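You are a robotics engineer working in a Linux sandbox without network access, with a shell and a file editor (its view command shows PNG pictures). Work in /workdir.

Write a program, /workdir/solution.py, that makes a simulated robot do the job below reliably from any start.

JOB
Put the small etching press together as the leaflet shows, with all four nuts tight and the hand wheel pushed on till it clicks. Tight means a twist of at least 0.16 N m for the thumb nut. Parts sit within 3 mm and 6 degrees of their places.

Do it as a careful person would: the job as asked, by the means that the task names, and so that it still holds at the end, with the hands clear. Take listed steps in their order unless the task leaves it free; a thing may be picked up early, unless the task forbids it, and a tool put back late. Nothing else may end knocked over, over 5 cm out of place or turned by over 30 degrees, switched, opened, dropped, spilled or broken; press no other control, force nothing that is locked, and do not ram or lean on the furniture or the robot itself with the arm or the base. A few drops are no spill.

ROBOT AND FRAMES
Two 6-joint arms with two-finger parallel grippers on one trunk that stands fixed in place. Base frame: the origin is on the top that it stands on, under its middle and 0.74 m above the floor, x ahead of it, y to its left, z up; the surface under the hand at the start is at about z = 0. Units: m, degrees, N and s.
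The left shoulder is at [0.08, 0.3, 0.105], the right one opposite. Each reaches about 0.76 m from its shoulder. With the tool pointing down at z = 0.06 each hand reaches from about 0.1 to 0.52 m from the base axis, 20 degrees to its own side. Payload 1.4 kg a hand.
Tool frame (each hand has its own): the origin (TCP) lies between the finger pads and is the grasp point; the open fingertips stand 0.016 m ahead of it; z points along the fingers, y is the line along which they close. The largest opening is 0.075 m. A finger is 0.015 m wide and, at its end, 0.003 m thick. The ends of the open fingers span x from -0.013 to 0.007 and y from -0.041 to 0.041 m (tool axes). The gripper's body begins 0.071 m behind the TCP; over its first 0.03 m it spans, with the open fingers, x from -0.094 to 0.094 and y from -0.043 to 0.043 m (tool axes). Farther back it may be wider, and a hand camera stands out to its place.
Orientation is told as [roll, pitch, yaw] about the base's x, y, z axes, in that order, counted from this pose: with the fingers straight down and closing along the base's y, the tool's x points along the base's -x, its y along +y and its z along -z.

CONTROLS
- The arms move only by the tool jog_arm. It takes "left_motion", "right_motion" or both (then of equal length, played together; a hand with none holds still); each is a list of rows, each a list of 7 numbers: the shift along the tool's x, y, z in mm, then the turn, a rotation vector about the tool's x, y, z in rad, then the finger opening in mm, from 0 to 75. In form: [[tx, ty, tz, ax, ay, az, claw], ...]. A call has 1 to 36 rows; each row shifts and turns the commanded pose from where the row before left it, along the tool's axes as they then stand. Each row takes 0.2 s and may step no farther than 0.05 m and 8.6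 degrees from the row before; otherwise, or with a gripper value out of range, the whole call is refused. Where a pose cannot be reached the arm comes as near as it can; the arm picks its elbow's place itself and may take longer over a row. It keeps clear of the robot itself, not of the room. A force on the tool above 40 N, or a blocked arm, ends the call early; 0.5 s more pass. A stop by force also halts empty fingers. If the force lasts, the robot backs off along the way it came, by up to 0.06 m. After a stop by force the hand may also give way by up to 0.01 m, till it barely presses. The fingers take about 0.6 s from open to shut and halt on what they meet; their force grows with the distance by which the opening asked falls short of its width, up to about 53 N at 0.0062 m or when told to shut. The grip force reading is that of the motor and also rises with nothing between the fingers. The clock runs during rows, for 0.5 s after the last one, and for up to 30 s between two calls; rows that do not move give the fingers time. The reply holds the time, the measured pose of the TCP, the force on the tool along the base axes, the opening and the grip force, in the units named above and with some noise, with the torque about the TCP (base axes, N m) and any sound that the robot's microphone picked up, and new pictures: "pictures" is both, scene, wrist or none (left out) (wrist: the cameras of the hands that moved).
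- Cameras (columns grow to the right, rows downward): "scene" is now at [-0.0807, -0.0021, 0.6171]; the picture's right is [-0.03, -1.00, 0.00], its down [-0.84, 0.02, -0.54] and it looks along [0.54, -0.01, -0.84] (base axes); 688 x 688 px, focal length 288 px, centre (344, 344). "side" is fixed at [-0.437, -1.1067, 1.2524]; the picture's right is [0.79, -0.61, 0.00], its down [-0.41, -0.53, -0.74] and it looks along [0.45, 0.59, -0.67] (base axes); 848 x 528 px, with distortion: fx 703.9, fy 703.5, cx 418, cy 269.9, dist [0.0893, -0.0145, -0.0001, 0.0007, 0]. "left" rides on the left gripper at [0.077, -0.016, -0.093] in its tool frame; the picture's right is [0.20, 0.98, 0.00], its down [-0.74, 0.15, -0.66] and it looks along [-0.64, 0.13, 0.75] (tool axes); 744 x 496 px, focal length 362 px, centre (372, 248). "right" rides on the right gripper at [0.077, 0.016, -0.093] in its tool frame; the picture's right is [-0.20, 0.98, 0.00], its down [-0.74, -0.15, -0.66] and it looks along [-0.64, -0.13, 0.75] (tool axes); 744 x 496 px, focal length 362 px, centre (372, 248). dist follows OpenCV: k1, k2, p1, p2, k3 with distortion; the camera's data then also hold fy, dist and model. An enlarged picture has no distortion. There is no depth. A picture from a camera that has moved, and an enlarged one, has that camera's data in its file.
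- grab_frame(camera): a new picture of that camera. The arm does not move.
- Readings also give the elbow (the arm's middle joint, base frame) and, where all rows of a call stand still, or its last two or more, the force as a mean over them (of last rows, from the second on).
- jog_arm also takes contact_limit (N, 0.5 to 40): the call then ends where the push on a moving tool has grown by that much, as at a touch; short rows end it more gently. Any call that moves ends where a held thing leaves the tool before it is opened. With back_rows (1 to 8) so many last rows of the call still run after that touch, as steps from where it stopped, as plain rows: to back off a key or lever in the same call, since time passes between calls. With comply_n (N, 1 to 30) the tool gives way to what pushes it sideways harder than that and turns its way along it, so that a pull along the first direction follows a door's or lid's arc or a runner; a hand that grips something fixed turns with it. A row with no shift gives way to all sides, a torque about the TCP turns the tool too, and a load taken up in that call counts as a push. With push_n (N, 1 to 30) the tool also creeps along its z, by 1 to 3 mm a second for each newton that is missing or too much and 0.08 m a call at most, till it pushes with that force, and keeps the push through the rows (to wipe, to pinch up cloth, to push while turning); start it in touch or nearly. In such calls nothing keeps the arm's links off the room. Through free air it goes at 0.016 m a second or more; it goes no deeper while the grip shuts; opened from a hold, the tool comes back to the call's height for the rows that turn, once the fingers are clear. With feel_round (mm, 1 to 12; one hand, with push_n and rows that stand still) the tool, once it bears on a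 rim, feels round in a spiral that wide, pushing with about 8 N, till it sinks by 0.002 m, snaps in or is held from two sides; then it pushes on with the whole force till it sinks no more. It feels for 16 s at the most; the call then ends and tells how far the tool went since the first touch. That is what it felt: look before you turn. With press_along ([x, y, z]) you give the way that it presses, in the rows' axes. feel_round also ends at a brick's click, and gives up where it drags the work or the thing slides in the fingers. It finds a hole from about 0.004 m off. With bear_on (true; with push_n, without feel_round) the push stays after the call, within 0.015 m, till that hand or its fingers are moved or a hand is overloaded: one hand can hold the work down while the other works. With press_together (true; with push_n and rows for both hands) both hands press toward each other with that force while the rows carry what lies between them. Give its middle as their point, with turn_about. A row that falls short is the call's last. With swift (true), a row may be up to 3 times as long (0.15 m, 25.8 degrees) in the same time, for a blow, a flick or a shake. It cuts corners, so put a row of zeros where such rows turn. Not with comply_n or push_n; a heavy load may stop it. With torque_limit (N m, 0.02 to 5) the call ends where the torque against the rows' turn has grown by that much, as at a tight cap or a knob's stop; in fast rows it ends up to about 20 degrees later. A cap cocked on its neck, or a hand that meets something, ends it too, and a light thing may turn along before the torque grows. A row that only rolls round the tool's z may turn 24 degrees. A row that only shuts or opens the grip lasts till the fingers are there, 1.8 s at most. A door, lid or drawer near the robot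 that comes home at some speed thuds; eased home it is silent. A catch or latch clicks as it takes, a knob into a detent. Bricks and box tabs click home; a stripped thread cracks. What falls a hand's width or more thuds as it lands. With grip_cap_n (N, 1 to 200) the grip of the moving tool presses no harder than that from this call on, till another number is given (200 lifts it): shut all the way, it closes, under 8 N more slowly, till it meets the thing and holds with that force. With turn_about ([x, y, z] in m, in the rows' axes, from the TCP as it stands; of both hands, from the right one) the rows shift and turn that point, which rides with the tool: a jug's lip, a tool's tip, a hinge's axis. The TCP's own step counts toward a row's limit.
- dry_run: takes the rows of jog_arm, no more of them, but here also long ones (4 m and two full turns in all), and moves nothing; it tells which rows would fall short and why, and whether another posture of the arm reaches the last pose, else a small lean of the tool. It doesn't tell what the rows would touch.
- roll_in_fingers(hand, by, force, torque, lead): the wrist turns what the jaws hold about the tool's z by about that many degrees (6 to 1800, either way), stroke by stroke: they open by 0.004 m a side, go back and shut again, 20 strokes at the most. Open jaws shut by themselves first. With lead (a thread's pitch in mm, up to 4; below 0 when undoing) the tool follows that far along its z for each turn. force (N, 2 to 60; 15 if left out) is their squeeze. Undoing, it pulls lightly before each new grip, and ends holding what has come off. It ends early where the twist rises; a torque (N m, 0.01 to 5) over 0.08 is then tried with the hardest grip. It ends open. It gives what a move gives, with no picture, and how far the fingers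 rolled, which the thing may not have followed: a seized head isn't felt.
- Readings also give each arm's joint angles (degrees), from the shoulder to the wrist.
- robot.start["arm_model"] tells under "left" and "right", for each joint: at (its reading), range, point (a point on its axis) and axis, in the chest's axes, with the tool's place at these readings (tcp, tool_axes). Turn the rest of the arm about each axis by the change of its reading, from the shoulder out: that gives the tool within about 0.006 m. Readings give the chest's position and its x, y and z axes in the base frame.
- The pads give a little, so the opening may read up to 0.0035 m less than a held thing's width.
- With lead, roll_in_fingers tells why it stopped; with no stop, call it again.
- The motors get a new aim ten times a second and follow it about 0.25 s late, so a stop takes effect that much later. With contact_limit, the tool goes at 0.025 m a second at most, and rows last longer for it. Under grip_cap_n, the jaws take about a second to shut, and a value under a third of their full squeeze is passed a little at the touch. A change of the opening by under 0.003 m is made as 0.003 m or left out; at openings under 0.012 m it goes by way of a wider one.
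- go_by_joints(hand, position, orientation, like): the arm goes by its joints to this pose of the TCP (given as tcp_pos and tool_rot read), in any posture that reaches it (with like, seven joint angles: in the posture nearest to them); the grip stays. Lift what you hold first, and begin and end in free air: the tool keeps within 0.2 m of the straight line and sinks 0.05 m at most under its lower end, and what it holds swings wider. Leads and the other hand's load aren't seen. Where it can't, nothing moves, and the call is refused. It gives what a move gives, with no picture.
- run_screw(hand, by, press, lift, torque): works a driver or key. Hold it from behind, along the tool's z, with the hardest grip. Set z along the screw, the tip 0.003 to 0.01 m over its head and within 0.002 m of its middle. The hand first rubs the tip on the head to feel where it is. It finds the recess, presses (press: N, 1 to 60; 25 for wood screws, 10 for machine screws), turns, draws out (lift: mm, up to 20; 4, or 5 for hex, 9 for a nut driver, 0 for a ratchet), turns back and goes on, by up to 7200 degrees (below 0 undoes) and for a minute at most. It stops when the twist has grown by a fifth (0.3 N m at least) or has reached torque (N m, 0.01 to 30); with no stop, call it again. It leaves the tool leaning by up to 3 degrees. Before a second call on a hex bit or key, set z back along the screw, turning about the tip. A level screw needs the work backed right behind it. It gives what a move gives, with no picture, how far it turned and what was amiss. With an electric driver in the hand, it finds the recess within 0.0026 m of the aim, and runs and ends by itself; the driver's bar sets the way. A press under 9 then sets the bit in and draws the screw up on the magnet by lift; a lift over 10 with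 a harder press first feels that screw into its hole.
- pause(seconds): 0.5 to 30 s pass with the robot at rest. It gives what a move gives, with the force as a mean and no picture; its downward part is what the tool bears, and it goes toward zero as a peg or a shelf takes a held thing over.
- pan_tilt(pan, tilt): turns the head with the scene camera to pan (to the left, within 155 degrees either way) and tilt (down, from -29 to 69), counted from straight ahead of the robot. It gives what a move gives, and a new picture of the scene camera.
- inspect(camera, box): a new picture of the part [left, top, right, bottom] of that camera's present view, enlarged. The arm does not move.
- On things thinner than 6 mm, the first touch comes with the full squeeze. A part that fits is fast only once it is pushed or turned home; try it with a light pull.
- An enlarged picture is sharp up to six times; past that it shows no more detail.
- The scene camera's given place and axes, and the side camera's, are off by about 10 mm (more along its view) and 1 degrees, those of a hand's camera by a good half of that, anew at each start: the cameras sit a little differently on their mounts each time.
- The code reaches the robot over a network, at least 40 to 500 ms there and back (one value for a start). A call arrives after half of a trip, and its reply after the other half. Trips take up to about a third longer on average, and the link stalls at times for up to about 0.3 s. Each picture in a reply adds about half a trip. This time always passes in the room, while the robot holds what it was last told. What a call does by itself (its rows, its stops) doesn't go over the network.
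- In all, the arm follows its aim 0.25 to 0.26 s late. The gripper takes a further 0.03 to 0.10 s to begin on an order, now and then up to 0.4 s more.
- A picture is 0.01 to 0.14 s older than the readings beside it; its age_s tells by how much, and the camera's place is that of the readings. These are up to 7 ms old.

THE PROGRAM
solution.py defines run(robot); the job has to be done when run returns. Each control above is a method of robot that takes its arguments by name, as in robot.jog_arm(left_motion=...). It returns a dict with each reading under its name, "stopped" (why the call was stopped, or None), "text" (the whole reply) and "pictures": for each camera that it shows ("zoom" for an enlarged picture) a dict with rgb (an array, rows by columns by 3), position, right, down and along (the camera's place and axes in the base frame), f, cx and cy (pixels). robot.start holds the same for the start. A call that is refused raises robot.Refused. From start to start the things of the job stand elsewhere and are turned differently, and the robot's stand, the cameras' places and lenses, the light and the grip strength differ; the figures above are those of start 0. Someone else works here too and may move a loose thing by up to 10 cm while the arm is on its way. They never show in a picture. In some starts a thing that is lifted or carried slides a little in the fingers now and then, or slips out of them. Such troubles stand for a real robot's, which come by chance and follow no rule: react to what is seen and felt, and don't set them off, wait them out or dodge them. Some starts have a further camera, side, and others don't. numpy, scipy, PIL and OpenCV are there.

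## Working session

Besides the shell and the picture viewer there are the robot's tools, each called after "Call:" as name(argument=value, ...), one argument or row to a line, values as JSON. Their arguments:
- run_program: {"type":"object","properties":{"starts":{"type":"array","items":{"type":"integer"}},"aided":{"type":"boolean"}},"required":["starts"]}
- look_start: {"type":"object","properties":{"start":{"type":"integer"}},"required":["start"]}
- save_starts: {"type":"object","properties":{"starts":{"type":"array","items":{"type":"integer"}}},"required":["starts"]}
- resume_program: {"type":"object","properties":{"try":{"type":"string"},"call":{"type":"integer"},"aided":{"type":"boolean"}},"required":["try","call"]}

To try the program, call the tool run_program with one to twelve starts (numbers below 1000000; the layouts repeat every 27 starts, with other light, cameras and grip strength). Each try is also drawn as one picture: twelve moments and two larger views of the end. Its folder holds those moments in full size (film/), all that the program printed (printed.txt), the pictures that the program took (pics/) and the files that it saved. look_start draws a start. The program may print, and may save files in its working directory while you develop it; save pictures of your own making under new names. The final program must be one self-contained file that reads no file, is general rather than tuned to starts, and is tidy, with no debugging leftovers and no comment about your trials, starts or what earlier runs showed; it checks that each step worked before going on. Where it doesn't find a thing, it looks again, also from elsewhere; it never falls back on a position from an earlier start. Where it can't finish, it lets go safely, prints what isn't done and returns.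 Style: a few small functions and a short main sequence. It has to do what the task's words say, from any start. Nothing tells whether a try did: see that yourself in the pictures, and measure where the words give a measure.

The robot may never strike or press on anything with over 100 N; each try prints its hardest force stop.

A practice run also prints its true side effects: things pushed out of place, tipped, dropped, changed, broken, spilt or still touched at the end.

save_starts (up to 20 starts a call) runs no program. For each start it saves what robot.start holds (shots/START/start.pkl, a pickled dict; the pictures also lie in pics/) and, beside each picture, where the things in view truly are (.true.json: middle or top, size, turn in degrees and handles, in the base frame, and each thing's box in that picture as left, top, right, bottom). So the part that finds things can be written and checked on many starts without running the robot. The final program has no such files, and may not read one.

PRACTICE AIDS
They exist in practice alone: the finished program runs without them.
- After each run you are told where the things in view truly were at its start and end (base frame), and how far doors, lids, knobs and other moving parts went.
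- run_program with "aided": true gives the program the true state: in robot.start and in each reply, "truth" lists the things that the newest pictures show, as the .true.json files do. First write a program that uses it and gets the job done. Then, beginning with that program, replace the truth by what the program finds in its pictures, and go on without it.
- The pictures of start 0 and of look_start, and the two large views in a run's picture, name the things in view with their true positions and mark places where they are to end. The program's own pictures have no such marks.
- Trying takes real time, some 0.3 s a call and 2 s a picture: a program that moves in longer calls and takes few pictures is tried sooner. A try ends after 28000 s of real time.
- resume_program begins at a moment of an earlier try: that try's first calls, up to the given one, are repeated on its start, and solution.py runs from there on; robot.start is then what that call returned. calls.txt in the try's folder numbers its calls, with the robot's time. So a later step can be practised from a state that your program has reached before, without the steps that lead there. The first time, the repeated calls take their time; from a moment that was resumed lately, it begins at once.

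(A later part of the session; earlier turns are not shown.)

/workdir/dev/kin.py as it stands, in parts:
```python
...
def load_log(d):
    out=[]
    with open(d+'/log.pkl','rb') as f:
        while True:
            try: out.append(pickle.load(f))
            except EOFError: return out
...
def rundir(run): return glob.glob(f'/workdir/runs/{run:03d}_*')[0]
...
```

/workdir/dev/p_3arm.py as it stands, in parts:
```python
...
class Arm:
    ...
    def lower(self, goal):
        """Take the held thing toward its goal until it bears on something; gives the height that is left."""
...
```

```bash
cd /workdir/dev; cat p_5job.py p_6part.py p_8wheel.py
```

```text
# ---------------------------------------------------------------- the frame

class Job:
    """What is known of the table: the frame with what is mounted on it, and the loose things."""

    def __init__(self, robot):
        self.robot = robot
        self.left, self.right = self.arms = Arm(robot, 'left'), Arm(robot, 'right')
        self.frame, self.built, self.trays, self.loose, self.busy = None, SHAPES['frame'], [], {}, None

    def use(self, arm):
        """Get the other arm out of the way."""
        if self.busy not in (None, arm):
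            self.busy.park()
        self.busy = arm
        return arm

    def see_frame(self, arm, view, spread=1.):
        """The frame's pose in a picture of this arm, which also teaches the arm its errors."""
        guess = self.frame if arm.frame is None else arm.frame
        ways = np.vstack([freedom(guess, guess, (8, 8, 0), (0, 0, 3)), freedom(guess, view.pose, 3, 1.5)]) * spread
        seen, score = match(view, self.built, guess, ways, int(400 * spread ** 2) + 100)
        if score < .5:
            raise Trouble('the frame is not where it was')
        arm.frame = arm.learn(seen)
        view.move(arm.pose @ arm.mount)
        self.frame = upright(arm.frame)
        return arm.frame

    def frame_moved(self, to):
        self.frame = upright(to)
        for arm in self.arms:
            arm.frame, arm.sightings = None, []

    def room(self, points):
        """How far points are from what stands as high as they: tray rims, loose things, the pole and the arms."""
        edge = np.linspace(-1, 1, 40)
        rim = np.array([(x * .125, y * .123, 0) for t in edge for x, y in ((t, 1), (t, -1), (1, t), (-1, t))])
        posts = [(*place[:2], .003, .02) for tray in self.trays for place in apply(tray, rim)]
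        posts += [(.03, 0, .05, 1)] + [(*arm.points[0, :2], .075, 1) for arm in self.arms]
        for name, places in self.loose.items():
            posts += [(*at[:2, 3], .012 if name == 'thumb nut' else .028, at[2, 3] + .032) for at in places]
        posts = np.array(posts)
        apart = norm(points[:, None, :2] - posts[:, :2], axis=2) - posts[:, 2]
        return np.where(points[:, 2:] < posts[:, 3], apart, 1).min(1)


def frame_station(job):
    """The free spot nearest to the one where both arms reach down onto the frame, wheel side to the left."""
    rim = np.array([(x, y, 0) for x in np.linspace(-.1, .1, 9) for y in (-.055, 0, .055)])
    spots = [shift(x, y) for x in np.arange(.195, .24, .01) for y in np.arange(-.1, .1, .005)]
    return max(spots, key=lambda at: 5 * min(job.room(apply(at, rim)).min(), .015) - norm(at[:2, 3] - (.2, -.03)))


def frame_route(job, station):
    """Poses of the frame on its way: to a spot with room, round, and on to the station."""
    spots = np.array([(x, y, 0) for x in np.arange(.2, .3, .005) for y in np.arange(-.12, .15, .005)])
    spot = spots[np.argmax(5 * np.minimum(job.room(spots), .13) - norm(spots - station[:3, 3], axis=1)), :2]
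    yaw, route = yaw_of(job.frame), [job.frame]
    for stop in ([flat(*spot, 0, yaw), shift(*spot)] if abs(yaw) > 20 else []) + [station]:
        start = route[-1]
        change = gap(start, stop)
        count = int(max(norm(change[:3]) / .015, norm(change[3:]) / .13)) + 1
        route += [between(start, stop, (k + 1) / count) for k in range(count)]
    return route


def best_hold(job, route):
    """The arm and the grip on an end wall that take the frame farthest along its route."""
    def progress(hold):
        arm, grip = hold
        angles = [arm.joints(at @ grip) for at in route]
        good = [arm.reaches(at @ grip) and (at @ grip)[0, 3] < .43 and abs(q[5]) < 1.85 for at, q in zip(route, angles)]
        count = (good + [False]).index(False)
        return count, -max(norm((at @ grip)[:2, 3] - arm.points[0, :2]) for at in route[:count + 1])
    holds = [(arm, pinch(x, 0, .017, heading)) for arm in job.arms for x in (.0796, -.0796) for heading in (90, -90)]
    best = max(holds, key=progress)
    return *best, route[:progress(best)[0]]


def drag_frame(job, route):
    arm, grip, route = best_hold(job, route)
    if len(route) < 2:
        raise Trouble('no arm reaches the frame')
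    job.use(arm).grip(45)
    arm.travel(shift(z=.105) @ job.frame @ grip, HIGH)
    frame = job.see_frame(arm, arm.view(), 2)
    arm.line(shift(z=.04) @ frame @ grip)
    frame = job.see_frame(arm, arm.view())
    arm.line(frame @ grip)
    arm.grip(0)
    held = inv(frame) @ arm.pose
    try:
        if not 7 < arm.width < 13:
            raise Trouble("the frame's end wall is not in the fingers")
        arm.drag([shift(z=MM) @ at @ held for at in route[1:] + route[-1:]])
    finally:
        arm.relax()
        arm.grip(40)
        job.frame_moved(arm.pose @ inv(held))
        arm.line(shift(z=.105) @ job.frame @ grip, .02)
    job.see_frame(arm, arm.view(), 2)


def place_frame(job):
    station = frame_station(job)
    for _ in range(6):
        miss = gap(job.frame, station)
        if norm(miss[:2]) < .015 and abs(miss[5]) < 7 * DEG:
            return
        drag_frame(job, frame_route(job, station))
    raise Trouble('the frame could not be brought within reach')


# ---------------------------------------------------------------- taking and laying in

class Part(NamedTuple):
    name: str
    side: str
    seat: np.ndarray  # in the frame
    grip: np.ndarray  # in the part
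    width: float  # mm, between the fingers
    clear: float  # over the seat: where it clears the frame,
    rim: float  # where it meets its guides,
    slack: float  # and where it may be let go
    turns: int = 2  # in how many turns about its z it looks the same
    force: float = 200

    @property
    def shape(self):
        return SHAPES[self.name]


LOWER_ROLLER = Part('lower roller', 'left', shift(z=.0245), pinch(0, .0095, -.004, -90, 13), 28, .1, .066, .014)
BED = Part('bed plate', 'left', shift(z=.0385), pinch(.054, 0, .0005, 0, 8), 56, .078, .004, .002)
FELT = Part('felt', 'right', shift(z=.0445), pinch(.047, 0, -.001, 0), 52, .07, .001, .003, force=12)
TOP_ROLLER = Part('top roller', 'left', shift(z=.0625), pinch(0, .002, -.004, -90, 10), 28, .064, .028, .004, 1)
BARS = [Part('bearing bar', 'right', shift(0, y, .0775), pinch(0, 0, .002, 0, 8), 16, .044, .022, .004) for y in (.0408, -.0408)]
NUTS = [Part('thumb nut', 'right', shift(x, y, .0875), pinch(0, 0, .0045, 0), 22.6, .032, .0125, .0085, 24)
        for y in (.0408, -.0408) for x in (.026, -.026)]
WHEEL = Part('hand wheel', 'left', shift(0, .0535, .0625) @ spin('x', -90) @ spin('z', -90),
             pinch(0, 0, .0225, 0, -35) @ shift(z=.008), 56, .05, .0175, .002, 24)


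def see_lying(arm, part, at, spread):
    """A part's pose in a new picture; round parts may lean on a tray's rim."""
    view, lean = arm.view(), 3 * (part.turns > 2)
    guesses = [at]
    if lean and spread > 1:
        guesses += [at @ spin('z', turn) @ shift(z=.003) @ spin('x', 22) @ spin('z', -turn) for turn in range(0, 360, 60)]

    def fit(guess):
        ways = np.vstack([freedom(guess, guess, (6, 6, 1.5), (lean, lean, 4 * (not lean))), freedom(guess, view.pose, 2, .7)])
        seen, score = match(view, part.shape, guess, ways * spread, int(300 * spread ** 2) + 100)
        return seen, score + .03 * (guess is at)
    seen, score = max(map(fit, guesses), key=lambda found: found[1])
    if score < .5:
        raise Trouble(f'the {part.name} is not where it was')
    return seen


def see_held(arm, view, part):
    at = arm.pose @ arm.held
    seen, score = match(view, part.shape, at, freedom(at, arm.pose, (2, .4, 2), (.7, 4, .7)), 200)
    if score < .3:
        raise Trouble(f'the {part.name} is not seen in the fingers')
    arm.held = inv(arm.pose) @ seen
    view.blockers.append((part.shape, seen))


def turned(part, at):
    return [at @ spin('z', 360 * k / part.turns) for k in range(part.turns)]


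def best_grip(job, arm, part, at):
    """Of the grips that suit a part, the one with room for the hand in an easy posture."""
    half = part.width / 2 + 9
    hand = MM * np.array(box((-10, 6), (-half - 3, half + 3), (13,)) + box((-27, 7), (-half - 6, half + 6), (-13,)) +
                         box((-90, 0, 95), (-30, 30), (-75,)))
    leans = (0, -15, 15, -30, 30) if at[2, 2] < .98 and part.turns > 2 else (0,)

    def merit(choice):
        tool = at @ choice[0] @ choice[1]
        return min(job.room(apply(tool, hand)).min(), .008) * 100 - arm.strain(tool) - 2 * choice[2] ** 2
    middle = shift(z=.009)
    return max(((turn, middle @ spin('y', lean) @ inv(middle) @ part.grip, lean * DEG)
                for turn in turned(part, np.eye(4)) for lean in leans), key=merit)[:2]


def take(job, arm, part, at):
    """Pick a part up; leaves its pose in the tool with the arm."""
    def look():
        nonlocal seen
        seen = see_lying(arm, part, seen, 1)
        return shift(z=.018) @ seen
    job.use(arm).grip(min(part.width + 18, 75))
    turn, grip = best_grip(job, arm, part, at)
    arm.travel(shift(z=.06) @ at @ turn @ grip, HIGH)
    seen = see_lying(arm, part, at, 2)
    turn, grip = best_grip(job, arm, part, pose(seen[:3, :3], at[:3, 3]))
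    seen, arm.held = seen @ turn, inv(grip)
    arm.travel(shift(z=.025) @ seen @ grip, seen[2, 3] + .07)
    arm.steer(look, 1.5 * MM, 5)
    arm.line(shift(z=(seen @ grip - arm.pose)[2, 3]) @ arm.pose, .003, False)
    arm.held = shift(y=-(inv(arm.pose) @ seen)[1, 3]) @ inv(arm.pose) @ seen
    arm.grip(0, part.force)
    if abs(arm.width - part.width) > 4:
        raise Trouble(f'the {part.name} is not in the fingers')
    arm.line(shift(z=.03) @ arm.pose)
    see_held(arm, arm.view(), part)
    note('HELD', fmt(gap(inv(grip), arm.held)))


def lay_in(job, arm, part):
    """Aim the held part at its guides and feel it down them; where it lands on their rim, try again."""
    def look(height):
        view = arm.view()
        see_held(arm, view, part)
        return job.see_frame(arm, view) @ seat @ shift(z=height)
    frame = job.frame if arm.frame is None else arm.frame
    seat = min(turned(part, part.seat), key=lambda at: arm.strain(frame @ at @ shift(z=part.rim) @ inv(arm.held)))
    above = frame @ seat @ shift(z=part.clear) @ inv(arm.held)
    arm.travel(above, max(above[2, 3], .125))
    goal, hover = arm.steer(lambda: look(part.clear), 3.5 * MM, 3) @ shift(z=-part.clear), part.rim + .0045
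    for x, y in [(0, 0)] * 2 + [(.5, 0), (-.5, 0), (0, .5), (0, -.5)] * 2:
        arm.slide(goal, hover + .006, .006, arm.miss(goal)[2] > hover)
        goal = arm.steer(lambda: look(hover) @ shift(x * MM, y * MM), .7 * MM) @ shift(z=-hover)
        if part.seat[2, 3] > .07:
            arm.dip(arm.miss(goal)[2] - part.rim + .004)
        arm.lower(goal)
        miss = arm.miss(look(0))
        note('LOW', part.name, fmt(miss))
        if miss[2] < part.slack and norm(miss[:2]) < 2 * MM:
            return
    raise Trouble(f'the {part.name} does not go in')


def let_go(arm, part, height):
    arm.relax()
    arm.grip(min(part.width + 12, 75))
    arm.line(shift(z=height) @ arm.pose, free=False)


def check_seat(job, arm, part):
    """How far the part lies from its seat."""
    view = arm.view()
    frame = job.see_frame(arm, view)
    view.blockers.append((job.built, frame))
    seat = frame @ part.seat
    seen, score = match(view, part.shape, seat, freedom(seat, seat, (3, 2, 1.5), (1, 1, 2)))
    return inv(frame) @ seen, score


def mount(job, part):
    arm = getattr(job, part.side)
    take(job, arm, part, job.loose[part.name].pop(0))
    lay_in(job, arm, part)
    let_go(arm, part, part.clear)
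    at, score = check_seat(job, arm, part)
    note('SEAT', part.name, fmt(gap(part.seat, at)), score)
    job.built = job.built.plus(part.shape, at, False)


def calibrate(job, arm):
    """Look at the frame from a few postures."""
    job.use(arm).grip(75)
    sign = 1 if arm.side == 'left' else -1
    for heading, lean in ((-80 * sign, 15), (0, 8)):
        arm.travel(job.frame @ flat(0, 0, 0, heading) @ pinch(.025, 0, .13, 0, lean), HIGH)
        job.see_frame(arm, arm.view(), 2)
        note('CAL', np.degrees(arm.errors[:6]).round(1), arm.errors[6:] * 1e3)


# ---------------------------------------------------------------- the hand wheel

def hand_over(job):
    """The right arm sets the wheel down where the left one can take it at a slant."""
    arm, part = job.right, WHEEL._replace(grip=pinch(0, 0, .017, 0))
    take(job, arm, part, job.loose[part.name].pop(0))
    spots = np.array([(job.frame[0, 3] + .175, y, 0) for y in np.arange(-.1, .15, .01)])
    spot = shift(*spots[np.argmax(job.room(spots))])
    goal = min(turned(part, spot), key=lambda at: arm.strain(at @ inv(arm.held)))
    arm.travel(shift(z=.02) @ goal @ inv(arm.held), .1)
    arm.lower(goal)
    job.loose[part.name] = [upright(arm.pose @ arm.held)]
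    let_go(arm, part, .05)
```

```bash
cd /workdir/dev; cat rig.py lg.py show.py build.py
```

```text
"""dev wrapper: logging, overlays of matches, state snapshots"""
import sys, os, pickle, time, glob, importlib.util, shutil
import numpy as np, cv2
from kin import Log, load_log, rundir
if os.getcwd().startswith('/workdir/runs/'):
    shutil.copy('/workdir/dev/press.py','press.py'); sys.path.insert(0,os.getcwd())
import press as P
from press import *
NAME={id(v):k for k,v in SHAPES.items()}
def draw(view,items,scale=2,crop=None):
    im=cv2.resize((255*(view.rgb/255.)**.6).astype(np.uint8),None,fx=scale,fy=scale,interpolation=cv2.INTER_CUBIC); U=[]
    for sh,M in items:
        E,u,n,w=view.outline(sh,M); U.append(u)
        for p,r in zip(u,w): cv2.circle(im,tuple(int(v) for v in ((p+.5)*scale-.5)*16),14,(255,0,0) if r>.5 else (0,255,0),-1,cv2.LINE_AA,4)
    if crop is not None and sum(map(len,U)):
        U=np.vstack(U)*scale; a=np.maximum(U.min(0)-crop,0).astype(int); b=(U.max(0)+crop).astype(int); im=im[a[1]:b[1],a[0]:b[0]]
    return im
SEEN={}
def sname(sh):
    if id(sh) in NAME: return NAME[id(sh)]
    if id(sh) not in SEEN:
        SEEN[id(sh)]=(f'shape{len(SEEN)}',sh); os.makedirs('shapes',exist_ok=True)
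        pickle.dump(sh,open(f'shapes/{SEEN[id(sh)][0]}.pkl','wb'))
    return SEEN[id(sh)][0]
def sget(n,run): return SHAPES[n] if n in SHAPES else pickle.load(open(f'{rundir(run)}/shapes/{n}.pkl','rb'))
def hook(robot,verbose=True):
    robot=Log(robot); raw=P.match; f=open('matches.pkl','wb'); init=P.View.__init__
    def vinit(self,picture,*a,**k): init(self,picture,*a,**k); self.n=robot.n
    def match(view,shape,at,ways,tries=400):
        out=raw(view,shape,at,ways,tries)
        pickle.dump(dict(n=view.n,f=view.f,centre=view.centre,pose=view.pose,bl=[(sname(s),p) for s,p in view.blockers],shape=sname(shape),at=at,ways=ways,tries=tries,out=out),f); f.flush()
        if verbose: note(f'match {sname(shape)} {out[1]:.2f} moved {fmt(gap(at,out[0]))}')
        return out
    follow=P.Arm.follow
    def fol(self,path,*a,**k):
        try: follow(self,path,*a,**k)
        finally: note('   follow miss',fmt(gap(self.place(path[-1]),self.pose)),'dq',np.degrees(self.q-path[-1]).round(2),'bias',np.degrees(self.bias).round(1))
    P.Arm.follow=fol
    P.match=match; P.View.__init__=vinit; P.robot_log=robot; P.note=note; P.fmt=fmt; P.tr=tr
    return robot
def note(*a):
    with open('notes.txt','a') as f: print(P.robot_log.n,*a,file=f)
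def truth_survey(job,noise=.008):
    """stand-in for the scene survey"""
    th={}; rng=np.random.default_rng(1)
    for t in job.robot.start['truth']: th[t['name'],tuple(t['centre'])]=t
    job.trays=[]; job.loose={}
    for t in th.values():
        x,y,z=t['centre']; x,y=np.array([x,y])+rng.normal(size=2)*noise; n=t['name'].replace(' pad',''); yaw=t.get('yaw',0)
        if n=='press frame': job.frame=flat(x,y,0,yaw+180)
        elif 'tray' in n: job.trays.append(flat(x,y,0,yaw))
        elif n in SHAPES:
            z={'lower roller':z,'top roller':z,'bed plate':z-.003,'felt':z-.002,'bearing bar':z,'thumb nut':z-.007,'hand wheel':z-.0145}[n]
            job.loose.setdefault(n,[]).append(flat(x+.01*(n=='top roller'),y,z,yaw+180))
def matches(run):
    out=[]
    with open(rundir(run)+'/matches.pkl','rb') as f:
        while True:
            try: out.append(pickle.load(f))
            except EOFError: return out
def review(run,m):
    files=sorted(glob.glob(f"{rundir(run)}/im/{m['n']:04d}_*.jpg"))
    return View(dict(rgb=cv2.imread(files[0])[...,::-1].copy(),f=m['f'],cx=m['centre'][0]+.5,cy=m['centre'][1]+.5),m['pose'],[(sget(n,run),p) for n,p in m['bl']])
class Pick(pickle.Pickler):
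    def persistent_id(s,o): return 'robot' if isinstance(o,Log) else 'S'+NAME[id(o)] if id(o) in NAME else None
def save(job,tag):
    with open(f'state_{tag}.pkl','wb') as f: Pick(f).dump(job)
    print(f'== {tag}: call {job.robot.n} clock {max(a.reply["clock"] for a in job.arms)}')
def load(robot,run,tag):
    class Un(pickle.Unpickler):
        def persistent_load(s,k): return robot if k=='robot' else SHAPES[k[1:]]
    return Un(open(f'{rundir(run)}/state_{tag}.pkl','rb')).load()
def fmt(d): return f'[{d[0]*1e3:.1f} {d[1]*1e3:.1f} {d[2]*1e3:.1f} | {d[3]/DEG:.1f} {d[4]/DEG:.1f} {d[5]/DEG:.1f}]'
def tr(robot,name): return [(t['centre'],t['yaw'],t['tilt']) for t in robot.truth if name in t['name']]
def txt(r): return [l for l in r['text'].split('\n') if not l.startswith(('clock','left_','right_','chest','head','left joints','right joints'))]
"""lg.py RUN [from to]: table of calls"""
from kin import *; import sys
run=int(sys.argv[1]); a,b=(int(v) for v in (sys.argv[2:]+['0','9999'][len(sys.argv)-2:])[:2])
notes={}
try:
    for l in open(rundir(run)+'/notes.txt'): n,t=l.split(' ',1); notes.setdefault(int(n),[]).append(t.rstrip())
except FileNotFoundError: pass
for n,name,kw,r in load_log(rundir(run)):
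    if not a<=n<=b: continue
    hs=[h for h in('left','right') if h+'_motion' in kw or kw.get('hand')==h]
    for h in hs:
        if not os.environ.get('Q'): print(n,name[:4],h[0],len(kw.get(h+'_motion',[])),(np.array(r[h+'_tcp_pos'])*1e3).round(1).tolist(),r[h+'_tool_rot'],'F',r[h+'_ft_force'],'M',r[h+'_moment'][2],'w',round(r[h+'_width']*1e3,1),round(r[h+'_grasp_force']),('q',np.array(r[h+'_joint angles'])[J6].tolist()) if os.environ.get('J') else '',r['stopped'] or '',[l for l in r['text'].split('\n') if not l.startswith(('clock','left_','right_','chest','head','left joints','right joints'))] or '')
    for t in notes.get(n,[]): print('   ',n,t)
"""show.py RUN n1 n2 ... : overlays of the matches made in those pictures"""
from rig import *; from plot import grid
run=int(sys.argv[1]); M=matches(run); ims=[]; sc=float(os.environ.get('S',1)); cols=int(os.environ.get('C',2))
for n in map(int,sys.argv[2:]):
    ms=[m for m in M if m['n']==n]
    if not ms: im=cv2.imread(sorted(glob.glob(f"{rundir(run)}/im/{n:04d}_*.jpg"))[0])[...,::-1]; im=cv2.resize((255*(im/255.)**.6).astype(np.uint8),None,fx=sc,fy=sc)
    else: im=draw(review(run,ms[-1]),[(sget(m['shape'],run),m['out'][0]) for m in ms],sc); print(n,[(m['shape'],round(m['out'][1],2)) for m in ms])
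    im=np.ascontiguousarray(im); cv2.putText(im,str(n),(5,20),0,.7,(255,255,0),2); ims.append(im)
grid(ims,cols)
import glob
open('/workdir/dev/press.py','w').write(''.join(open(f).read() for f in sorted(glob.glob('/workdir/dev/p_*.py'))))
```

```bash
cd /workdir/dev; cat kin.py; python3 lg.py 23 45 100 | cut -c1-260
```

```text
import numpy as np, pickle, os, glob, cv2
np.set_printoptions(linewidth=200,suppress=True)
from scipy.spatial.transform import Rotation as Rot
DOWN=np.diag([-1.,1,-1])
J6=[0,1,3,4,5,6]
def T(R=np.eye(3),p=(0,0,0)):
    M=np.eye(4); M[:3,:3]=R; M[:3,3]=p; return M
def rv(v): return Rot.from_rotvec(v).as_matrix()
def lg(R): return Rot.from_matrix(R).as_rotvec()
def eul(r,p,y): return Rot.from_euler('xyz',[r,p,y],degrees=True).as_matrix()
inv=np.linalg.inv
def read_pose(r,h): return T(eul(*r[h+'_tool_rot'])@DOWN, r[h+'_tcp_pos'])
def read_q(r,h): return np.radians(r[h+'_joint angles'])[J6]
class Kin:
    def __init__(s,start,h):
        m=start['arm_model'][h]; c=np.array(start['chest position'])
        s.q0=np.radians(m['at'])[J6]; s.lim=np.radians(m['range'])[J6]
        s.pt=np.array(m['point'])[J6]+c; s.ax=np.array(m['axis'])[J6]; s.ax/=np.linalg.norm(s.ax,axis=1)[:,None]
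        s.T0=T(Rot.from_matrix(np.array(m['tool_axes']).T).as_matrix(),np.array(m['tcp'])+c)
    def fk(s,q,jac=False):
        M=np.eye(4); A=[];P=[]
        Rs=rv(s.ax*(q-s.q0)[:,None])
        for R,a,p in zip(Rs,s.ax,s.pt):
            A.append(M[:3,:3]@a); P.append(M[:3,:3]@p+M[:3,3])
            M=M@T(R,p-R@p)
        M=M@s.T0
        if not jac: return M
        A=np.array(A);P=np.array(P)
        return M,np.vstack([np.cross(A,M[:3,3]-P).T,A.T])
    def ik(s,G,q=None):
        q=(s.q0 if q is None else q).copy()
        for i in range(60):
            M,J=s.fk(q,True)
            e=np.r_[G[:3,3]-M[:3,3],lg(G[:3,:3]@M[:3,:3].T)]
            if np.abs(e).max()<1e-7: break
            d=J.T@np.linalg.solve(J@J.T+1e-6*np.eye(6),e)
            q+=d*min(1,0.3/np.abs(d).max())
        return q
    def margin(s,q): return np.degrees(np.minimum(q-s.lim[:,0],s.lim[:,1]-q))
class Log:
    def __init__(s,robot):
        s.r=robot; s.start=robot.start; s.Refused=robot.Refused; s.f=open('log.pkl','wb'); s.n=0; s.put('start',{},robot.start)
    def put(s,name,kw,r):
        os.makedirs('im',exist_ok=True)
        for k,v in r.get('pictures',{}).items(): cv2.imwrite(f'im/{s.n:04d}_{k}.jpg',v['rgb'][...,::-1],[cv2.IMWRITE_JPEG_QUALITY,96,cv2.IMWRITE_JPEG_SAMPLING_FACTOR,cv2.IMWRITE_JPEG_SAMPLING_FACTOR_444])
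        r=dict(r); r['pictures']={k:{a:b for a,b in v.items() if a!='rgb'} for k,v in r.get('pictures',{}).items()}
        pickle.dump((s.n,name,kw,r),s.f); s.f.flush()
        if r.get('truth'): s.truth=r['truth']
    def __getattr__(s,name):
        def f(**kw):
            r=getattr(s.r,name)(**kw); s.n+=1; s.put(name,kw,r); return r
        return f
def load_log(d):
    out=[]
    with open(d+'/log.pkl','rb') as f:
        while True:
            try: out.append(pickle.load(f))
            except EOFError: return out
class Raw:
    """open-loop command tracking for experiments"""
    def __init__(s,robot,h):
        s.r=robot; s.h=h; s.K=Kin(pickle.load(open('/workdir/shots/0/start.pkl','rb')),h); s.cmd=read_pose(robot.start,h); s.claw=75; s.last=robot.start
    def rows(s,G,step=0.02,ang=0.1):
        D=inv(s.cmd)@G; v=lg(D[:3,:3]); n=int(max(1,np.ceil(max(np.linalg.norm(D[:3,3])/step,np.linalg.norm(v)/ang))))
        out=[]; P=np.eye(4)
        for i in range(1,n+1):
            N=T(rv(v*i/n),D[:3,3]*i/n); d=inv(P)@N; P=N
            out.append([float(x) for x in np.r_[d[:3,3]*1e3,lg(d[:3,:3]),s.claw]])
        s.cmd=G.copy(); return out
    def go(s,G,step=0.02,ang=0.1,**kw):
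        rows=s.rows(G,step,ang)
        for i in range(0,len(rows),36):
            s.last=s.r.jog_arm(**{s.h+'_motion':rows[i:i+36]},**kw)
            if s.last['stopped']: print('STOP',s.last['stopped']); break
        return s.last
    def grip(s,w,**kw):
        s.claw=w; s.last=s.r.jog_arm(**{s.h+'_motion':[[0,0,0,0,0,0,w]]},**kw); return s.last
    def show(s,tag=''):
        r=s.last;h=s.h; print(tag,r[h+'_tcp_pos'],r[h+'_tool_rot'],r[h+'_ft_force'],r[h+'_width'],r[h+'_grasp_force'],r['stopped'] or '')
def rundir(run): return glob.glob(f'/workdir/runs/{run:03d}_*')[0]
def shots(run):
    """call number -> picture dict (file, cam, reply, truth) for a logged run"""
    d=rundir(run); L=load_log(d); out={}; last=L[0][3]
    for n,name,kw,r in L[1:]:
        if 'left_tcp_pos' in r: last=r
        for k,p in sorted(r['pictures'].items()):
            out[n]=dict(p,file=f'{d}/im/{n:04d}_{k}.jpg',cam=kw.get('camera',k),reply=last,truth=r.get('truth'))
    return out
def rgb(p): return cv2.imread(p['file'])[...,::-1].copy()
    45 match hand wheel 0.90 moved [-1.2 -0.6 1.0 | -0.9 1.3 -0.1]
    45 HELD [-1.0 0.4 1.4 | -0.8 0.6 -0.6]
46 jog_ l 6 [368.5, -24.4, 121.2] [-5.5, 36.6, 42.9] F [7.4, -3.5, -2.1] M -0.07 w 54.5 50   
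    46    follow miss [-2.7 1.7 -9.4 | 1.2 1.2 -0.3] dq [ 0.1   0.75  0.8   0.18  0.48 -0.13] bias [-0.  -1.2 -0.7  0.1 -0.3  0.2]
47 jog_ l 34 [190.8, 114.2, 140.7] [6.5, -57.4, -95.1] F [1.9, -1.4, 4.3] M 0.11 w 54.5 51   
    47    follow miss [-3.5 0.9 7.1 | -0.7 -1.2 0.0] dq [ 0.38 -2.21 -0.32  0.84  0.23  0.47] bias [-0.  -0.5 -0.5 -0.5 -0.5 -0.1]
48 jog_ l 6 [193.9, 112.1, 74.2] [3.5, -56.7, -92.8] F [-1.0, -1.0, 3.4] M 0.09 w 54.5 50   
    48    follow miss [-1.3 -0.7 -1.3 | 0.1 0.4 -0.2] dq [ 0.34  0.31  0.09 -0.16  0.02  0.25] bias [-0.  -0.7 -0.5 -0.4 -0.5 -0.1]
    49 match hand wheel 0.82 moved [0.0 -0.0 0.2 | -0.9 0.0 0.1]
    49 match shape3 0.85 moved [-3.6 -4.0 -3.3 | 1.2 0.3 0.1]
    49 STEER [-0.0 2.2 4.4 | -0.2 -1.9 0.2]
50 jog_ l 10 [190.7, 107.5, 75.3] [3.3, -54.5, -92.7] F [1.2, 3.6, 2.8] M -0.13 w 54.5 51   
    50    follow miss [-0.3 0.7 0.6 | 0.1 0.1 -0.2] dq [-0.19  0.09 -0.29  0.63 -0.2  -0.42] bias [ 0.1 -0.8 -0.3 -0.7 -0.3  0.1]
    51 match hand wheel 0.83 moved [0.0 0.0 -0.1 | 0.2 0.0 0.1]
    51 match shape3 0.83 moved [-1.0 -0.5 1.0 | 0.0 0.1 -0.3]
    51 STEER [-0.7 0.0 1.2 | 0.2 0.3 0.0]
52 jog_ l 6 [190.8, 83.0, 75.6] [2.9, -54.9, -92.5] F [-1.9, 4.4, -3.1] M -0.14 w 54.5 51   
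    52    follow miss [-1.0 -0.9 -0.9 | 0.1 0.2 0.1] dq [ 0.45  0.12  0.12 -0.33  0.29  0.54] bias [-0.2 -0.8 -0.3 -0.5 -0.5 -0.2]
    53 match hand wheel 0.85 moved [0.1 0.0 -0.1 | 0.2 0.0 0.1]
    53 match shape3 0.72 moved [-0.0 -0.3 -0.1 | 0.2 -0.0 0.1]
    53 STEER [-1.1 -0.9 5.7 | 0.1 0.1 0.3]
54 jog_ l 9 [190.6, 78.9, 75.4] [3.1, -54.8, -92.8] F [1.0, 4.1, 2.2] M -0.12 w 54.5 51   
    54    follow miss [-0.5 1.7 -0.6 | 0.2 0.1 0.1] dq [-0.23 -0.3   0.14  0.44 -0.05 -0.2 ] bias [-0.  -0.7 -0.4 -0.8 -0.5 -0.1]
    55 match hand wheel 0.83 moved [0.0 0.0 -0.0 | 0.1 0.0 0.1]
    55 match shape3 0.72 moved [0.4 0.1 0.3 | 0.1 -0.1 0.1]
    55 STEER [-1.2 -0.7 1.7 | 0.1 0.1 0.1]
56 jog_ l 10 [191.7, 78.0, 76.4] [3.5, -55.1, -93.1] F [2.6, 1.0, 1.7] M -0.13 w 54.5 50   
    56    follow miss [-0.3 -0.1 -0.2 | 0.0 0.2 -0.0] dq [ 0.01  0.08 -0.02  0.01 -0.06  0.08] bias [-0.  -0.7 -0.4 -0.8 -0.5 -0.1]
    57 match hand wheel 0.82 moved [0.1 -0.1 -0.0 | 0.0 0.0 0.1]
    57 match shape3 0.73 moved [-0.1 -0.1 0.2 | 0.0 0.1 -0.1]
    57 STEER [-0.5 -0.1 0.7 | 0.4 -0.2 -0.0]
58 jog_ l 8 [191.8, 69.8, 74.2] [2.9, -54.1, -92.7] F [-2.4, 6.2, -3.8] M -0.13 w 54.5 51   
    58    follow miss [-0.1 2.6 -3.2 | 0.9 0.2 0.4] dq [-0.01  0.15  0.1   0.59  0.66 -0.15] bias [-0.  -0.7 -0.4 -0.8 -0.5 -0.1]
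    58 LOWER [-3.8 0.2 15.3 | 0.4 0.9 0.1]
59 jog_ l 8 [191.7, 60.9, 74.2] [2.9, -54.4, -92.9] F [-2.2, 5.8, -3.5] M -0.14 w 54.5 50   
    59    follow miss [-0.5 1.0 -3.2 | 0.7 0.2 0.1] dq [ 0.18  0.34  0.17  0.09  0.45 -0.04] bias [-0.  -0.7 -0.4 -0.8 -0.5 -0.1]
    59 LOWER [-3.5 -0.4 6.3 | 0.1 0.7 0.2]
60 jog_ l 8 [192.0, 55.2, 73.3] [2.4, -53.9, -91.5] F [-3.5, 12.4, 0.1] M -0.19 w 54.5 51   
    60    follow miss [0.1 4.7 -4.0 | 1.3 0.4 1.3] dq [-0.05 -0.33  0.35  0.85  1.28  0.53] bias [-0.  -0.7 -0.4 -0.8 -0.5 -0.1]
    60 LOWER [-4.7 0.9 1.0 | 1.3 1.3 0.4]
61 jog_ l 6 [192.8, 55.3, 73.5] [3.1, -53.8, -92.6] F [-5.8, 9.1, -1.0] M 0.1 w 54.5 51   
    61    follow miss [1.1 5.3 -3.9 | 1.4 -0.1 0.9] dq [-0.25 -0.2   0.15  1.22  1.17 -0.33] bias [-0.  -0.7 -0.4 -0.8 -0.5 -0.1]
    61 LOWER [-4.8 1.8 1.2 | 0.9 1.4 -0.1]
    62 match hand wheel 0.84 moved [0.0 0.1 0.4 | -0.8 -0.0 0.2]
    62 match shape3 0.71 moved [1.7 0.2 -0.1 | 0.2 -0.2 0.3]
    62 LOW hand wheel [-4.5 0.6 1.3 | 0.7 0.4 0.1]
63 jog_ l 7 [192.7, 82.3, 81.8] [5.2, -55.2, -95.1] F [1.6, -5.0, -0.5] M 0.11 w 54.5 51   
    63    follow miss [0.3 -1.4 4.1 | -1.2 -1.1 -0.1] dq [ 0.05 -1.32  0.44 -0.8  -0.22  0.11] bias [-0.  -0.7 -0.4 -0.8 -0.5 -0.1]
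    64 match hand wheel 0.83 moved [0.0 -0.1 -0.2 | 0.4 0.0 0.1]
    64 match shape3 0.77 moved [-0.5 0.2 0.1 | -0.1 -0.0 -0.1]
    64 STEER [4.6 -0.0 4.1 | -0.3 -0.9 -0.9]
65 jog_ l 9 [191.2, 77.4, 74.7] [3.5, -54.2, -93.4] F [0.8, 2.4, 2.9] M -0.07 w 54.5 51   
    65    follow miss [-1.3 -0.2 -2.5 | 0.1 0.0 0.0] dq [ 0.4  -0.02  0.55 -0.62  0.32  0.32] bias [-0.3 -0.7 -0.8 -0.4 -0.7 -0.3]
    66 match hand wheel 0.80 moved [0.0 -0.0 0.1 | -0.1 0.1 0.1]
    66 match shape3 0.75 moved [-1.4 -0.3 -0.4 | -0.0 0.1 -0.1]
    66 STEER [-2.1 -0.1 0.0 | 0.2 -0.0 -0.0]
67 jog_ l 10 [189.9, 76.8, 75.5] [2.7, -54.7, -93.2] F [-0.1, 1.3, 0.8] M -0.12 w 54.5 50   
    67    follow miss [-0.4 0.4 0.1 | -0.2 0.5 -0.1] dq [-0.41  0.12 -0.05  0.21 -0.67 -0.09] bias [-0.3 -0.7 -0.8 -0.6 -0.3 -0.3]
    68 match hand wheel 0.82 moved [0.0 -0.0 -0.3 | 0.7 0.0 0.1]
    68 match shape3 0.72 moved [1.9 0.8 0.2 | 0.0 0.0 0.2]
    68 STEER [-1.7 -3.0 -1.0 | -0.2 0.2 0.5]
69 jog_ l 10 [194.6, 76.9, 76.4] [3.9, -54.8, -93.9] F [1.5, 3.0, 2.5] M -0.14 w 54.5 51   
    69    follow miss [2.0 -1.1 -0.5 | -0.0 -0.2 0.0] dq [-0.04  0.58 -0.09 -0.6   0.1  -0.12] bias [-0.3 -1.  -0.7 -0.2 -0.3 -0.2]
    70 match hand wheel 0.80 moved [0.0 0.0 0.1 | -0.3 0.0 0.1]
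    70 match shape3 0.72 moved [-1.7 -0.7 -0.3 | 0.0 -0.0 -0.3]
    70 STEER [-0.2 3.4 -0.5 | 0.4 -0.3 -0.2]
71 jog_ l 10 [191.2, 77.0, 76.8] [3.4, -54.2, -93.7] F [0.6, 3.1, 2.5] M -0.16 w 54.5 50   
    71    follow miss [-0.7 -0.4 0.0 | 0.3 0.0 0.1] dq [ 0.46  0.04 -0.19  0.23  0.53  0.31] bias [-0.5 -1.  -0.6 -0.3 -0.6 -0.4]
    72 match hand wheel 0.80 moved [0.0 -0.0 0.1 | -0.2 0.0 0.0]
    72 match shape3 0.73 moved [-0.4 -0.3 0.5 | -0.1 0.0 -0.1]
    72 STEER [-0.4 -0.3 -0.2 | 0.2 0.2 0.1]
73 jog_ l 7 [192.4, 69.5, 74.2] [3.2, -53.6, -93.2] F [-2.1, 4.8, -3.8] M -0.08 w 54.5 50   
    73    follow miss [0.9 3.3 -3.4 | 1.0 0.1 0.6] dq [-0.26  0.13  0.16  0.57  0.68 -0.16] bias [-0.5 -1.  -0.6 -0.3 -0.6 -0.4]
    73 LOWER [-4.0 1.3 15.0 | 0.6 1.0 0.1]
74 jog_ l 8 [192.4, 62.8, 74.4] [3.4, -53.7, -93.3] F [-3.7, 5.9, -3.2] M -0.07 w 54.5 50   
    74    follow miss [0.9 3.4 -3.2 | 0.9 -0.0 0.7] dq [-0.2  -0.11  0.27  0.51  0.8  -0.09] bias [-0.5 -1.  -0.6 -0.3 -0.6 -0.4]
    74 LOWER [-3.7 1.3 8.5 | 0.7 0.9 -0.0]
75 jog_ l 8 [191.6, 56.0, 74.3] [2.8, -53.8, -93.0] F [-2.0, 7.4, -2.7] M -0.08 w 54.5 51   
    75    follow miss [0.2 3.4 -3.2 | 0.9 0.3 0.6] dq [-0.24 -0.03  0.22  0.65  0.53 -0.03] bias [-0.5 -1.  -0.6 -0.3 -0.6 -0.4]
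    75 LOWER [-3.8 0.6 1.9 | 0.6 0.9 0.3]
76 jog_ l 6 [192.1, 55.3, 73.8] [2.2, -53.7, -92.2] F [-3.3, 7.2, -2.1] M -0.08 w 54.5 50   
    76    follow miss [0.7 5.2 -3.7 | 1.0 0.6 0.9] dq [-0.69 -0.14  0.26  1.03  0.34 -0.01] bias [-0.5 -1.  -0.6 -0.3 -0.6 -0.4]
    76 LOWER [-4.3 1.3 1.2 | 0.9 1.0 0.6]
    77 match hand wheel 0.82 moved [0.1 0.1 0.1 | -0.1 0.0 0.2]
    77 match shape3 0.71 moved [1.8 0.0 -0.2 | 0.2 -0.1 0.2]
    77 LOW hand wheel [-4.2 -0.2 1.5 | 0.9 0.7 0.8]
78 jog_ l 7 [195.2, 82.8, 83.3] [6.1, -55.3, -96.1] F [1.5, -6.1, 0.8] M 0.12 w 54.5 50   
    78    follow miss [4.3 -0.7 5.6 | -1.1 -1.4 0.3] dq [-0.57 -0.88 -0.19 -0.48 -0.14 -0.36] bias [-0.5 -1.  -0.6 -0.3 -0.6 -0.4]
    79 match hand wheel 0.77 moved [0.0 -0.1 -0.3 | 0.8 -0.0 0.1]
    79 match shape3 0.75 moved [0.6 0.9 -0.4 | 0.1 0.0 0.2]
    79 STEER [5.6 2.6 4.6 | 0.0 -0.6 -1.3]
80 jog_ l 9 [196.3, 78.4, 77.8] [4.2, -55.1, -94.1] F [1.8, 3.3, 2.7] M -0.14 w 54.5 51   
    80    follow miss [3.3 0.6 0.4 | -0.4 -0.2 0.3] dq [-0.86  0.19  0.05 -0.46 -0.47 -0.34] bias [-0.  -1.1 -0.6 -0.1 -0.3 -0.2]
    81 match hand wheel 0.83 moved [-0.0 0.1 -0.0 | 0.1 -0.0 0.1]
    81 match shape3 0.75 moved [-1.8 -0.8 0.5 | -0.3 0.1 -0.2]
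    81 STEER [0.5 5.1 1.0 | 0.6 -0.0 -0.3]
82 jog_ l 10 [191.9, 76.8, 78.0] [3.8, -54.8, -94.3] F [-0.4, 2.4, 2.7] M -0.11 w 54.5 50   
    82    follow miss [0.0 -0.5 0.6 | 0.4 -0.1 -0.0] dq [ 0.39  0.15 -0.38  0.35  0.5   0.03] bias [-0.3 -1.2 -0.4 -0.3 -0.6 -0.2]
    83 match hand wheel 0.81 moved [0.0 -0.0 0.0 | -0.2 0.0 0.0]
    83 match shape3 0.73 moved [-0.4 -0.2 0.2 | -0.0 0.0 -0.2]
    83 STEER [0.3 0.1 -0.4 | 0.2 0.3 -0.1]
84 jog_ l 7 [192.4, 68.6, 73.9] [3.2, -54.2, -93.5] F [-2.9, 5.2, -3.0] M -0.06 w 54.5 51   
    84    follow miss [0.5 2.6 -4.2 | 1.0 0.2 0.7] dq [0.01 0.27 0.26 0.25 0.92 0.16] bias [-0.3 -1.2 -0.4 -0.3 -0.6 -0.2]
    84 LOWER [-4.8 1.0 14.2 | 0.7 1.0 0.2]
85 jog_ l 8 [191.8, 62.1, 74.3] [2.7, -54.1, -93.0] F [-2.0, 6.3, -2.9] M -0.12 w 54.5 50   
    85    follow miss [-0.2 3.6 -3.6 | 1.2 0.5 0.8] dq [-0.08  0.03  0.12  0.88  0.85  0.24] bias [-0.3 -1.2 -0.4 -0.3 -0.6 -0.2]
    85 LOWER [-4.3 0.3 7.8 | 0.8 1.2 0.5]
86 jog_ l 8 [192.2, 55.8, 74.7] [2.6, -54.3, -92.8] F [-0.6, 5.0, -2.4] M -0.09 w 54.5 50   
    86    follow miss [0.5 3.9 -3.3 | 1.0 0.5 1.0] dq [-0.23 -0.1   0.17  0.8   0.83  0.37] bias [-0.3 -1.2 -0.4 -0.3 -0.6 -0.2]
    86 LOWER [-3.9 1.1 1.7 | 1.0 1.1 0.5]
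87 jog_ l 6 [192.1, 55.2, 73.8] [2.0, -54.1, -92.4] F [-4.1, 11.2, -2.2] M 0.0 w 54.5 51   
    87    follow miss [0.6 5.3 -4.2 | 1.3 0.8 1.0] dq [-0.55  0.07  0.08  1.28  0.6   0.11] bias [-0.3 -1.2 -0.4 -0.3 -0.6 -0.2]
    87 LOWER [-5.1 1.2 1.3 | 1.0 1.3 0.7]
    88 match hand wheel 0.83 moved [0.1 0.1 0.2 | -0.4 0.0 0.1]
    88 match shape3 0.71 moved [1.6 0.3 -0.3 | 0.3 -0.1 0.2]
    88 LOW hand wheel [-4.4 0.1 1.4 | 0.9 0.7 0.9]
89 jog_ l 7 [193.4, 81.4, 83.7] [5.8, -55.6, -96.3] F [2.0, -5.4, 0.9] M 0.14 w 54.5 51   
    89    follow miss [1.4 -2.4 5.6 | -0.9 -1.1 0.0] dq [ 0.36 -0.97 -0.17 -0.57  0.27  0.37] bias [-0.3 -1.2 -0.4 -0.3 -0.6 -0.2]
    90 match hand wheel 0.80 moved [0.0 -0.2 -0.3 | 0.7 0.0 0.0]
    90 match shape3 0.78 moved [-0.2 0.3 -0.3 | 0.1 -0.0 0.1]
    90 STEER [7.0 0.7 3.3 | -0.3 -0.6 -1.0]
91 jog_ l 9 [193.0, 77.5, 77.4] [4.1, -55.1, -94.6] F [1.6, 3.1, 2.7] M -0.12 w 54.5 50   
    91    follow miss [0.7 0.1 0.9 | -0.2 -0.0 0.1] dq [-0.24 -0.06 -0.09  0.05 -0.19 -0.06] bias [-0.1 -1.2 -0.3 -0.3 -0.5 -0.2]
    92 match hand wheel 0.82 moved [-0.0 0.1 -0.1 | 0.2 0.0 0.0]
    92 match shape3 0.75 moved [-1.2 -0.3 0.1 | -0.2 0.1 -0.2]
    92 STEER [1.1 1.6 0.2 | 0.3 0.2 -0.1]
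93 jog_ l 10 [191.9, 77.2, 77.7] [3.7, -55.3, -94.5] F [0.5, 1.0, 1.3] M -0.12 w 54.5 51   
    93    follow miss [-1.0 -1.1 0.7 | -0.3 0.2 -0.2] dq [ 0.11 -0.01  0.04 -0.24 -0.34  0.28] bias [-0.1 -1.2 -0.3 -0.1 -0.3 -0.3]
    94 match hand wheel 0.77 moved [-0.0 -0.0 0.1 | -0.3 -0.1 -0.0]
    94 match shape3 0.75 moved [0.1 -0.0 0.4 | -0.1 -0.0 0.0]
    94 STEER [1.1 -0.2 -0.3 | -0.1 -0.2 0.1]
95 jog_ l 9 [191.3, 78.5, 76.1] [3.2, -54.8, -93.9] F [1.8, 1.4, 1.4] M -0.09 w 54.5 51   
    95    follow miss [-0.8 0.3 -0.7 | 0.2 0.2 -0.0] dq [0.09 0.05 0.01 0.19 0.03 0.04] bias [-0.1 -1.2 -0.3 -0.3 -0.4 -0.3]
    96 match hand wheel 0.79 moved [-0.0 0.0 -0.1 | 0.4 0.0 -0.0]
    96 match shape3 0.75 moved [-0.6 -0.2 -0.1 | -0.1 0.0 -0.2]
    96 STEER [-0.8 -0.6 1.1 | 0.2 0.8 0.3]
97 jog_ l 9 [192.5, 77.5, 76.5] [3.9, -54.9, -94.4] F [2.4, 1.5, 1.9] M -0.08 w 54.5 51   
    97    follow miss [0.7 -0.5 -0.3 | 0.1 -0.3 0.1] dq [ 0.21  0.08  0.03 -0.3   0.39  0.07] bias [-0.1 -1.2 -0.3 -0.1 -0.4 -0.3]
    98 match hand wheel 0.82 moved [0.0 0.0 -0.1 | 0.3 0.0 0.1]
    98 match shape3 0.74 moved [-0.3 -0.2 -0.4 | 0.1 -0.0 -0.1]
    98 STEER [-0.3 1.0 0.4 | 0.5 1.0 -0.1]
99 jog_ l 10 [190.8, 77.3, 76.7] [3.3, -55.2, -94.1] F [2.6, -0.4, 1.1] M -0.08 w 54.5 50   
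    99    follow miss [-0.6 0.4 -0.3 | -0.0 0.2 0.1] dq [-0.   -0.19  0.16 -0.01  0.01  0.23] bias [-0.1 -1.2 -0.3 -0.1 -0.4 -0.3]
    100 match hand wheel 0.81 moved [-0.0 0.0 0.1 | -0.2 0.0 0.0]
    100 match shape3 0.75 moved [0.7 0.7 0.2 | -0.0 0.0 0.3]
    100 STEER [0.2 -1.5 -0.7 | -0.1 0.5 0.3]
```

View /workdir/start0/pics/000_scene.png

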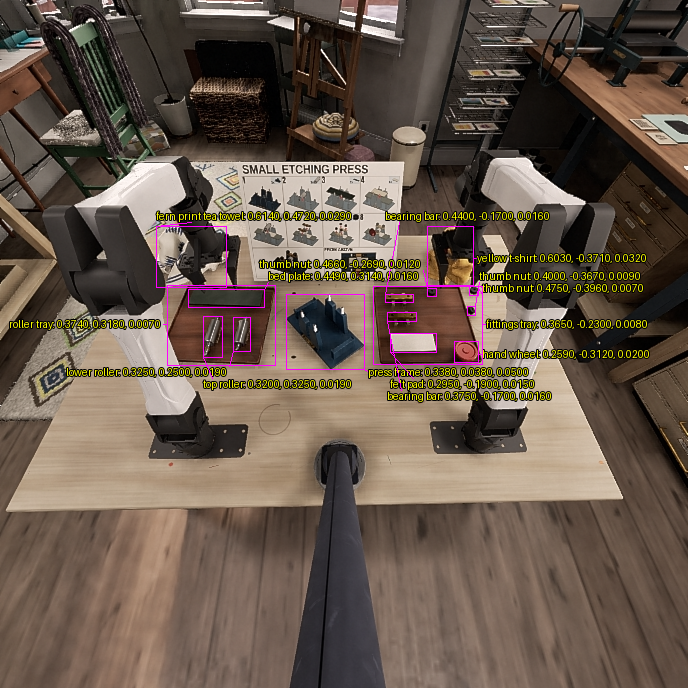

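```bash
cd /workdir/dev; S=1 C=2 python3 show.py 23 45 49 57 62; python3 - <<'E'
from kin import *
L=load_log(rundir(23))
for n,name,kw,r in L:
    if n in (45,57,62,77) :
        print(n,name,[(t['name'],t['centre'],t.get('yaw'),t.get('tilt')) for t in r.get('truth',[]) if t['name'] in('hand wheel','top roller','press frame','felt pad','lower roller','bed plate')])
import re
for n,name,kw,r in L:
    if 'click' in r.get('text','').lower() or 'sound' in r.get('text','').lower(): print(n,[l for l in r['text'].split('\n') if 'click' in l.lower() or 'sound' in l.lower()])
E
```

```text
45 [('hand wheel', np.float64(0.9))]
49 [('hand wheel', np.float64(0.82)), ('shape3', np.float64(0.85))]
57 [('hand wheel', np.float64(0.82)), ('shape3', np.float64(0.73))]
62 [('hand wheel', np.float64(0.84)), ('shape3', np.float64(0.71))]
45 grab_frame [('press frame', [0.194, -0.021, 0.05], -178.0, 0), ('lower roller', [0.194, -0.021, 0.025], -178.0, 90), ('bed plate', [0.193, -0.02, 0.042], -178.0, 0), ('felt pad', [0.191, -0.024, 0.047], -178.0, 0), ('top roller', [0.195, -0.011, 0.062], -178.0, 90), ('hand wheel', [0.371, -0.027, 0.036], -30.0, 0)]
57 grab_frame [('press frame', [0.194, -0.021, 0.05], -178.0, 0), ('lower roller', [0.194, -0.021, 0.025], -178.0, 90), ('bed plate', [0.193, -0.02, 0.042], -178.0, 0), ('felt pad', [0.191, -0.024, 0.047], -178.0, 0), ('top roller', [0.195, -0.011, 0.062], -178.0, 90), ('hand wheel', [0.191, 0.067, 0.066], -178.0, 91)]
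62 grab_frame [('press frame', [0.194, -0.021, 0.05], -178.0, 0), ('lower roller', [0.194, -0.021, 0.025], -178.0, 90), ('bed plate', [0.193, -0.02, 0.042], -178.0, 0), ('felt pad', [0.191, -0.025, 0.047], -179.0, 0), ('top roller', [0.195, -0.012, 0.062], -178.0, 90), ('hand wheel', [0.192, 0.046, 0.062], -178.0, 90)]
77 grab_frame [('press frame', [0.194, -0.021, 0.05], -178.0, 0), ('lower roller', [0.194, -0.021, 0.025], -178.0, 90), ('bed plate', [0.193, -0.02, 0.042], -178.0, 0), ('felt pad', [0.191, -0.026, 0.047], -179.0, 0), ('top roller', [0.194, -0.012, 0.062], -178.0, 90), ('hand wheel', [0.191, 0.046, 0.062], -178.0, 89)]
```

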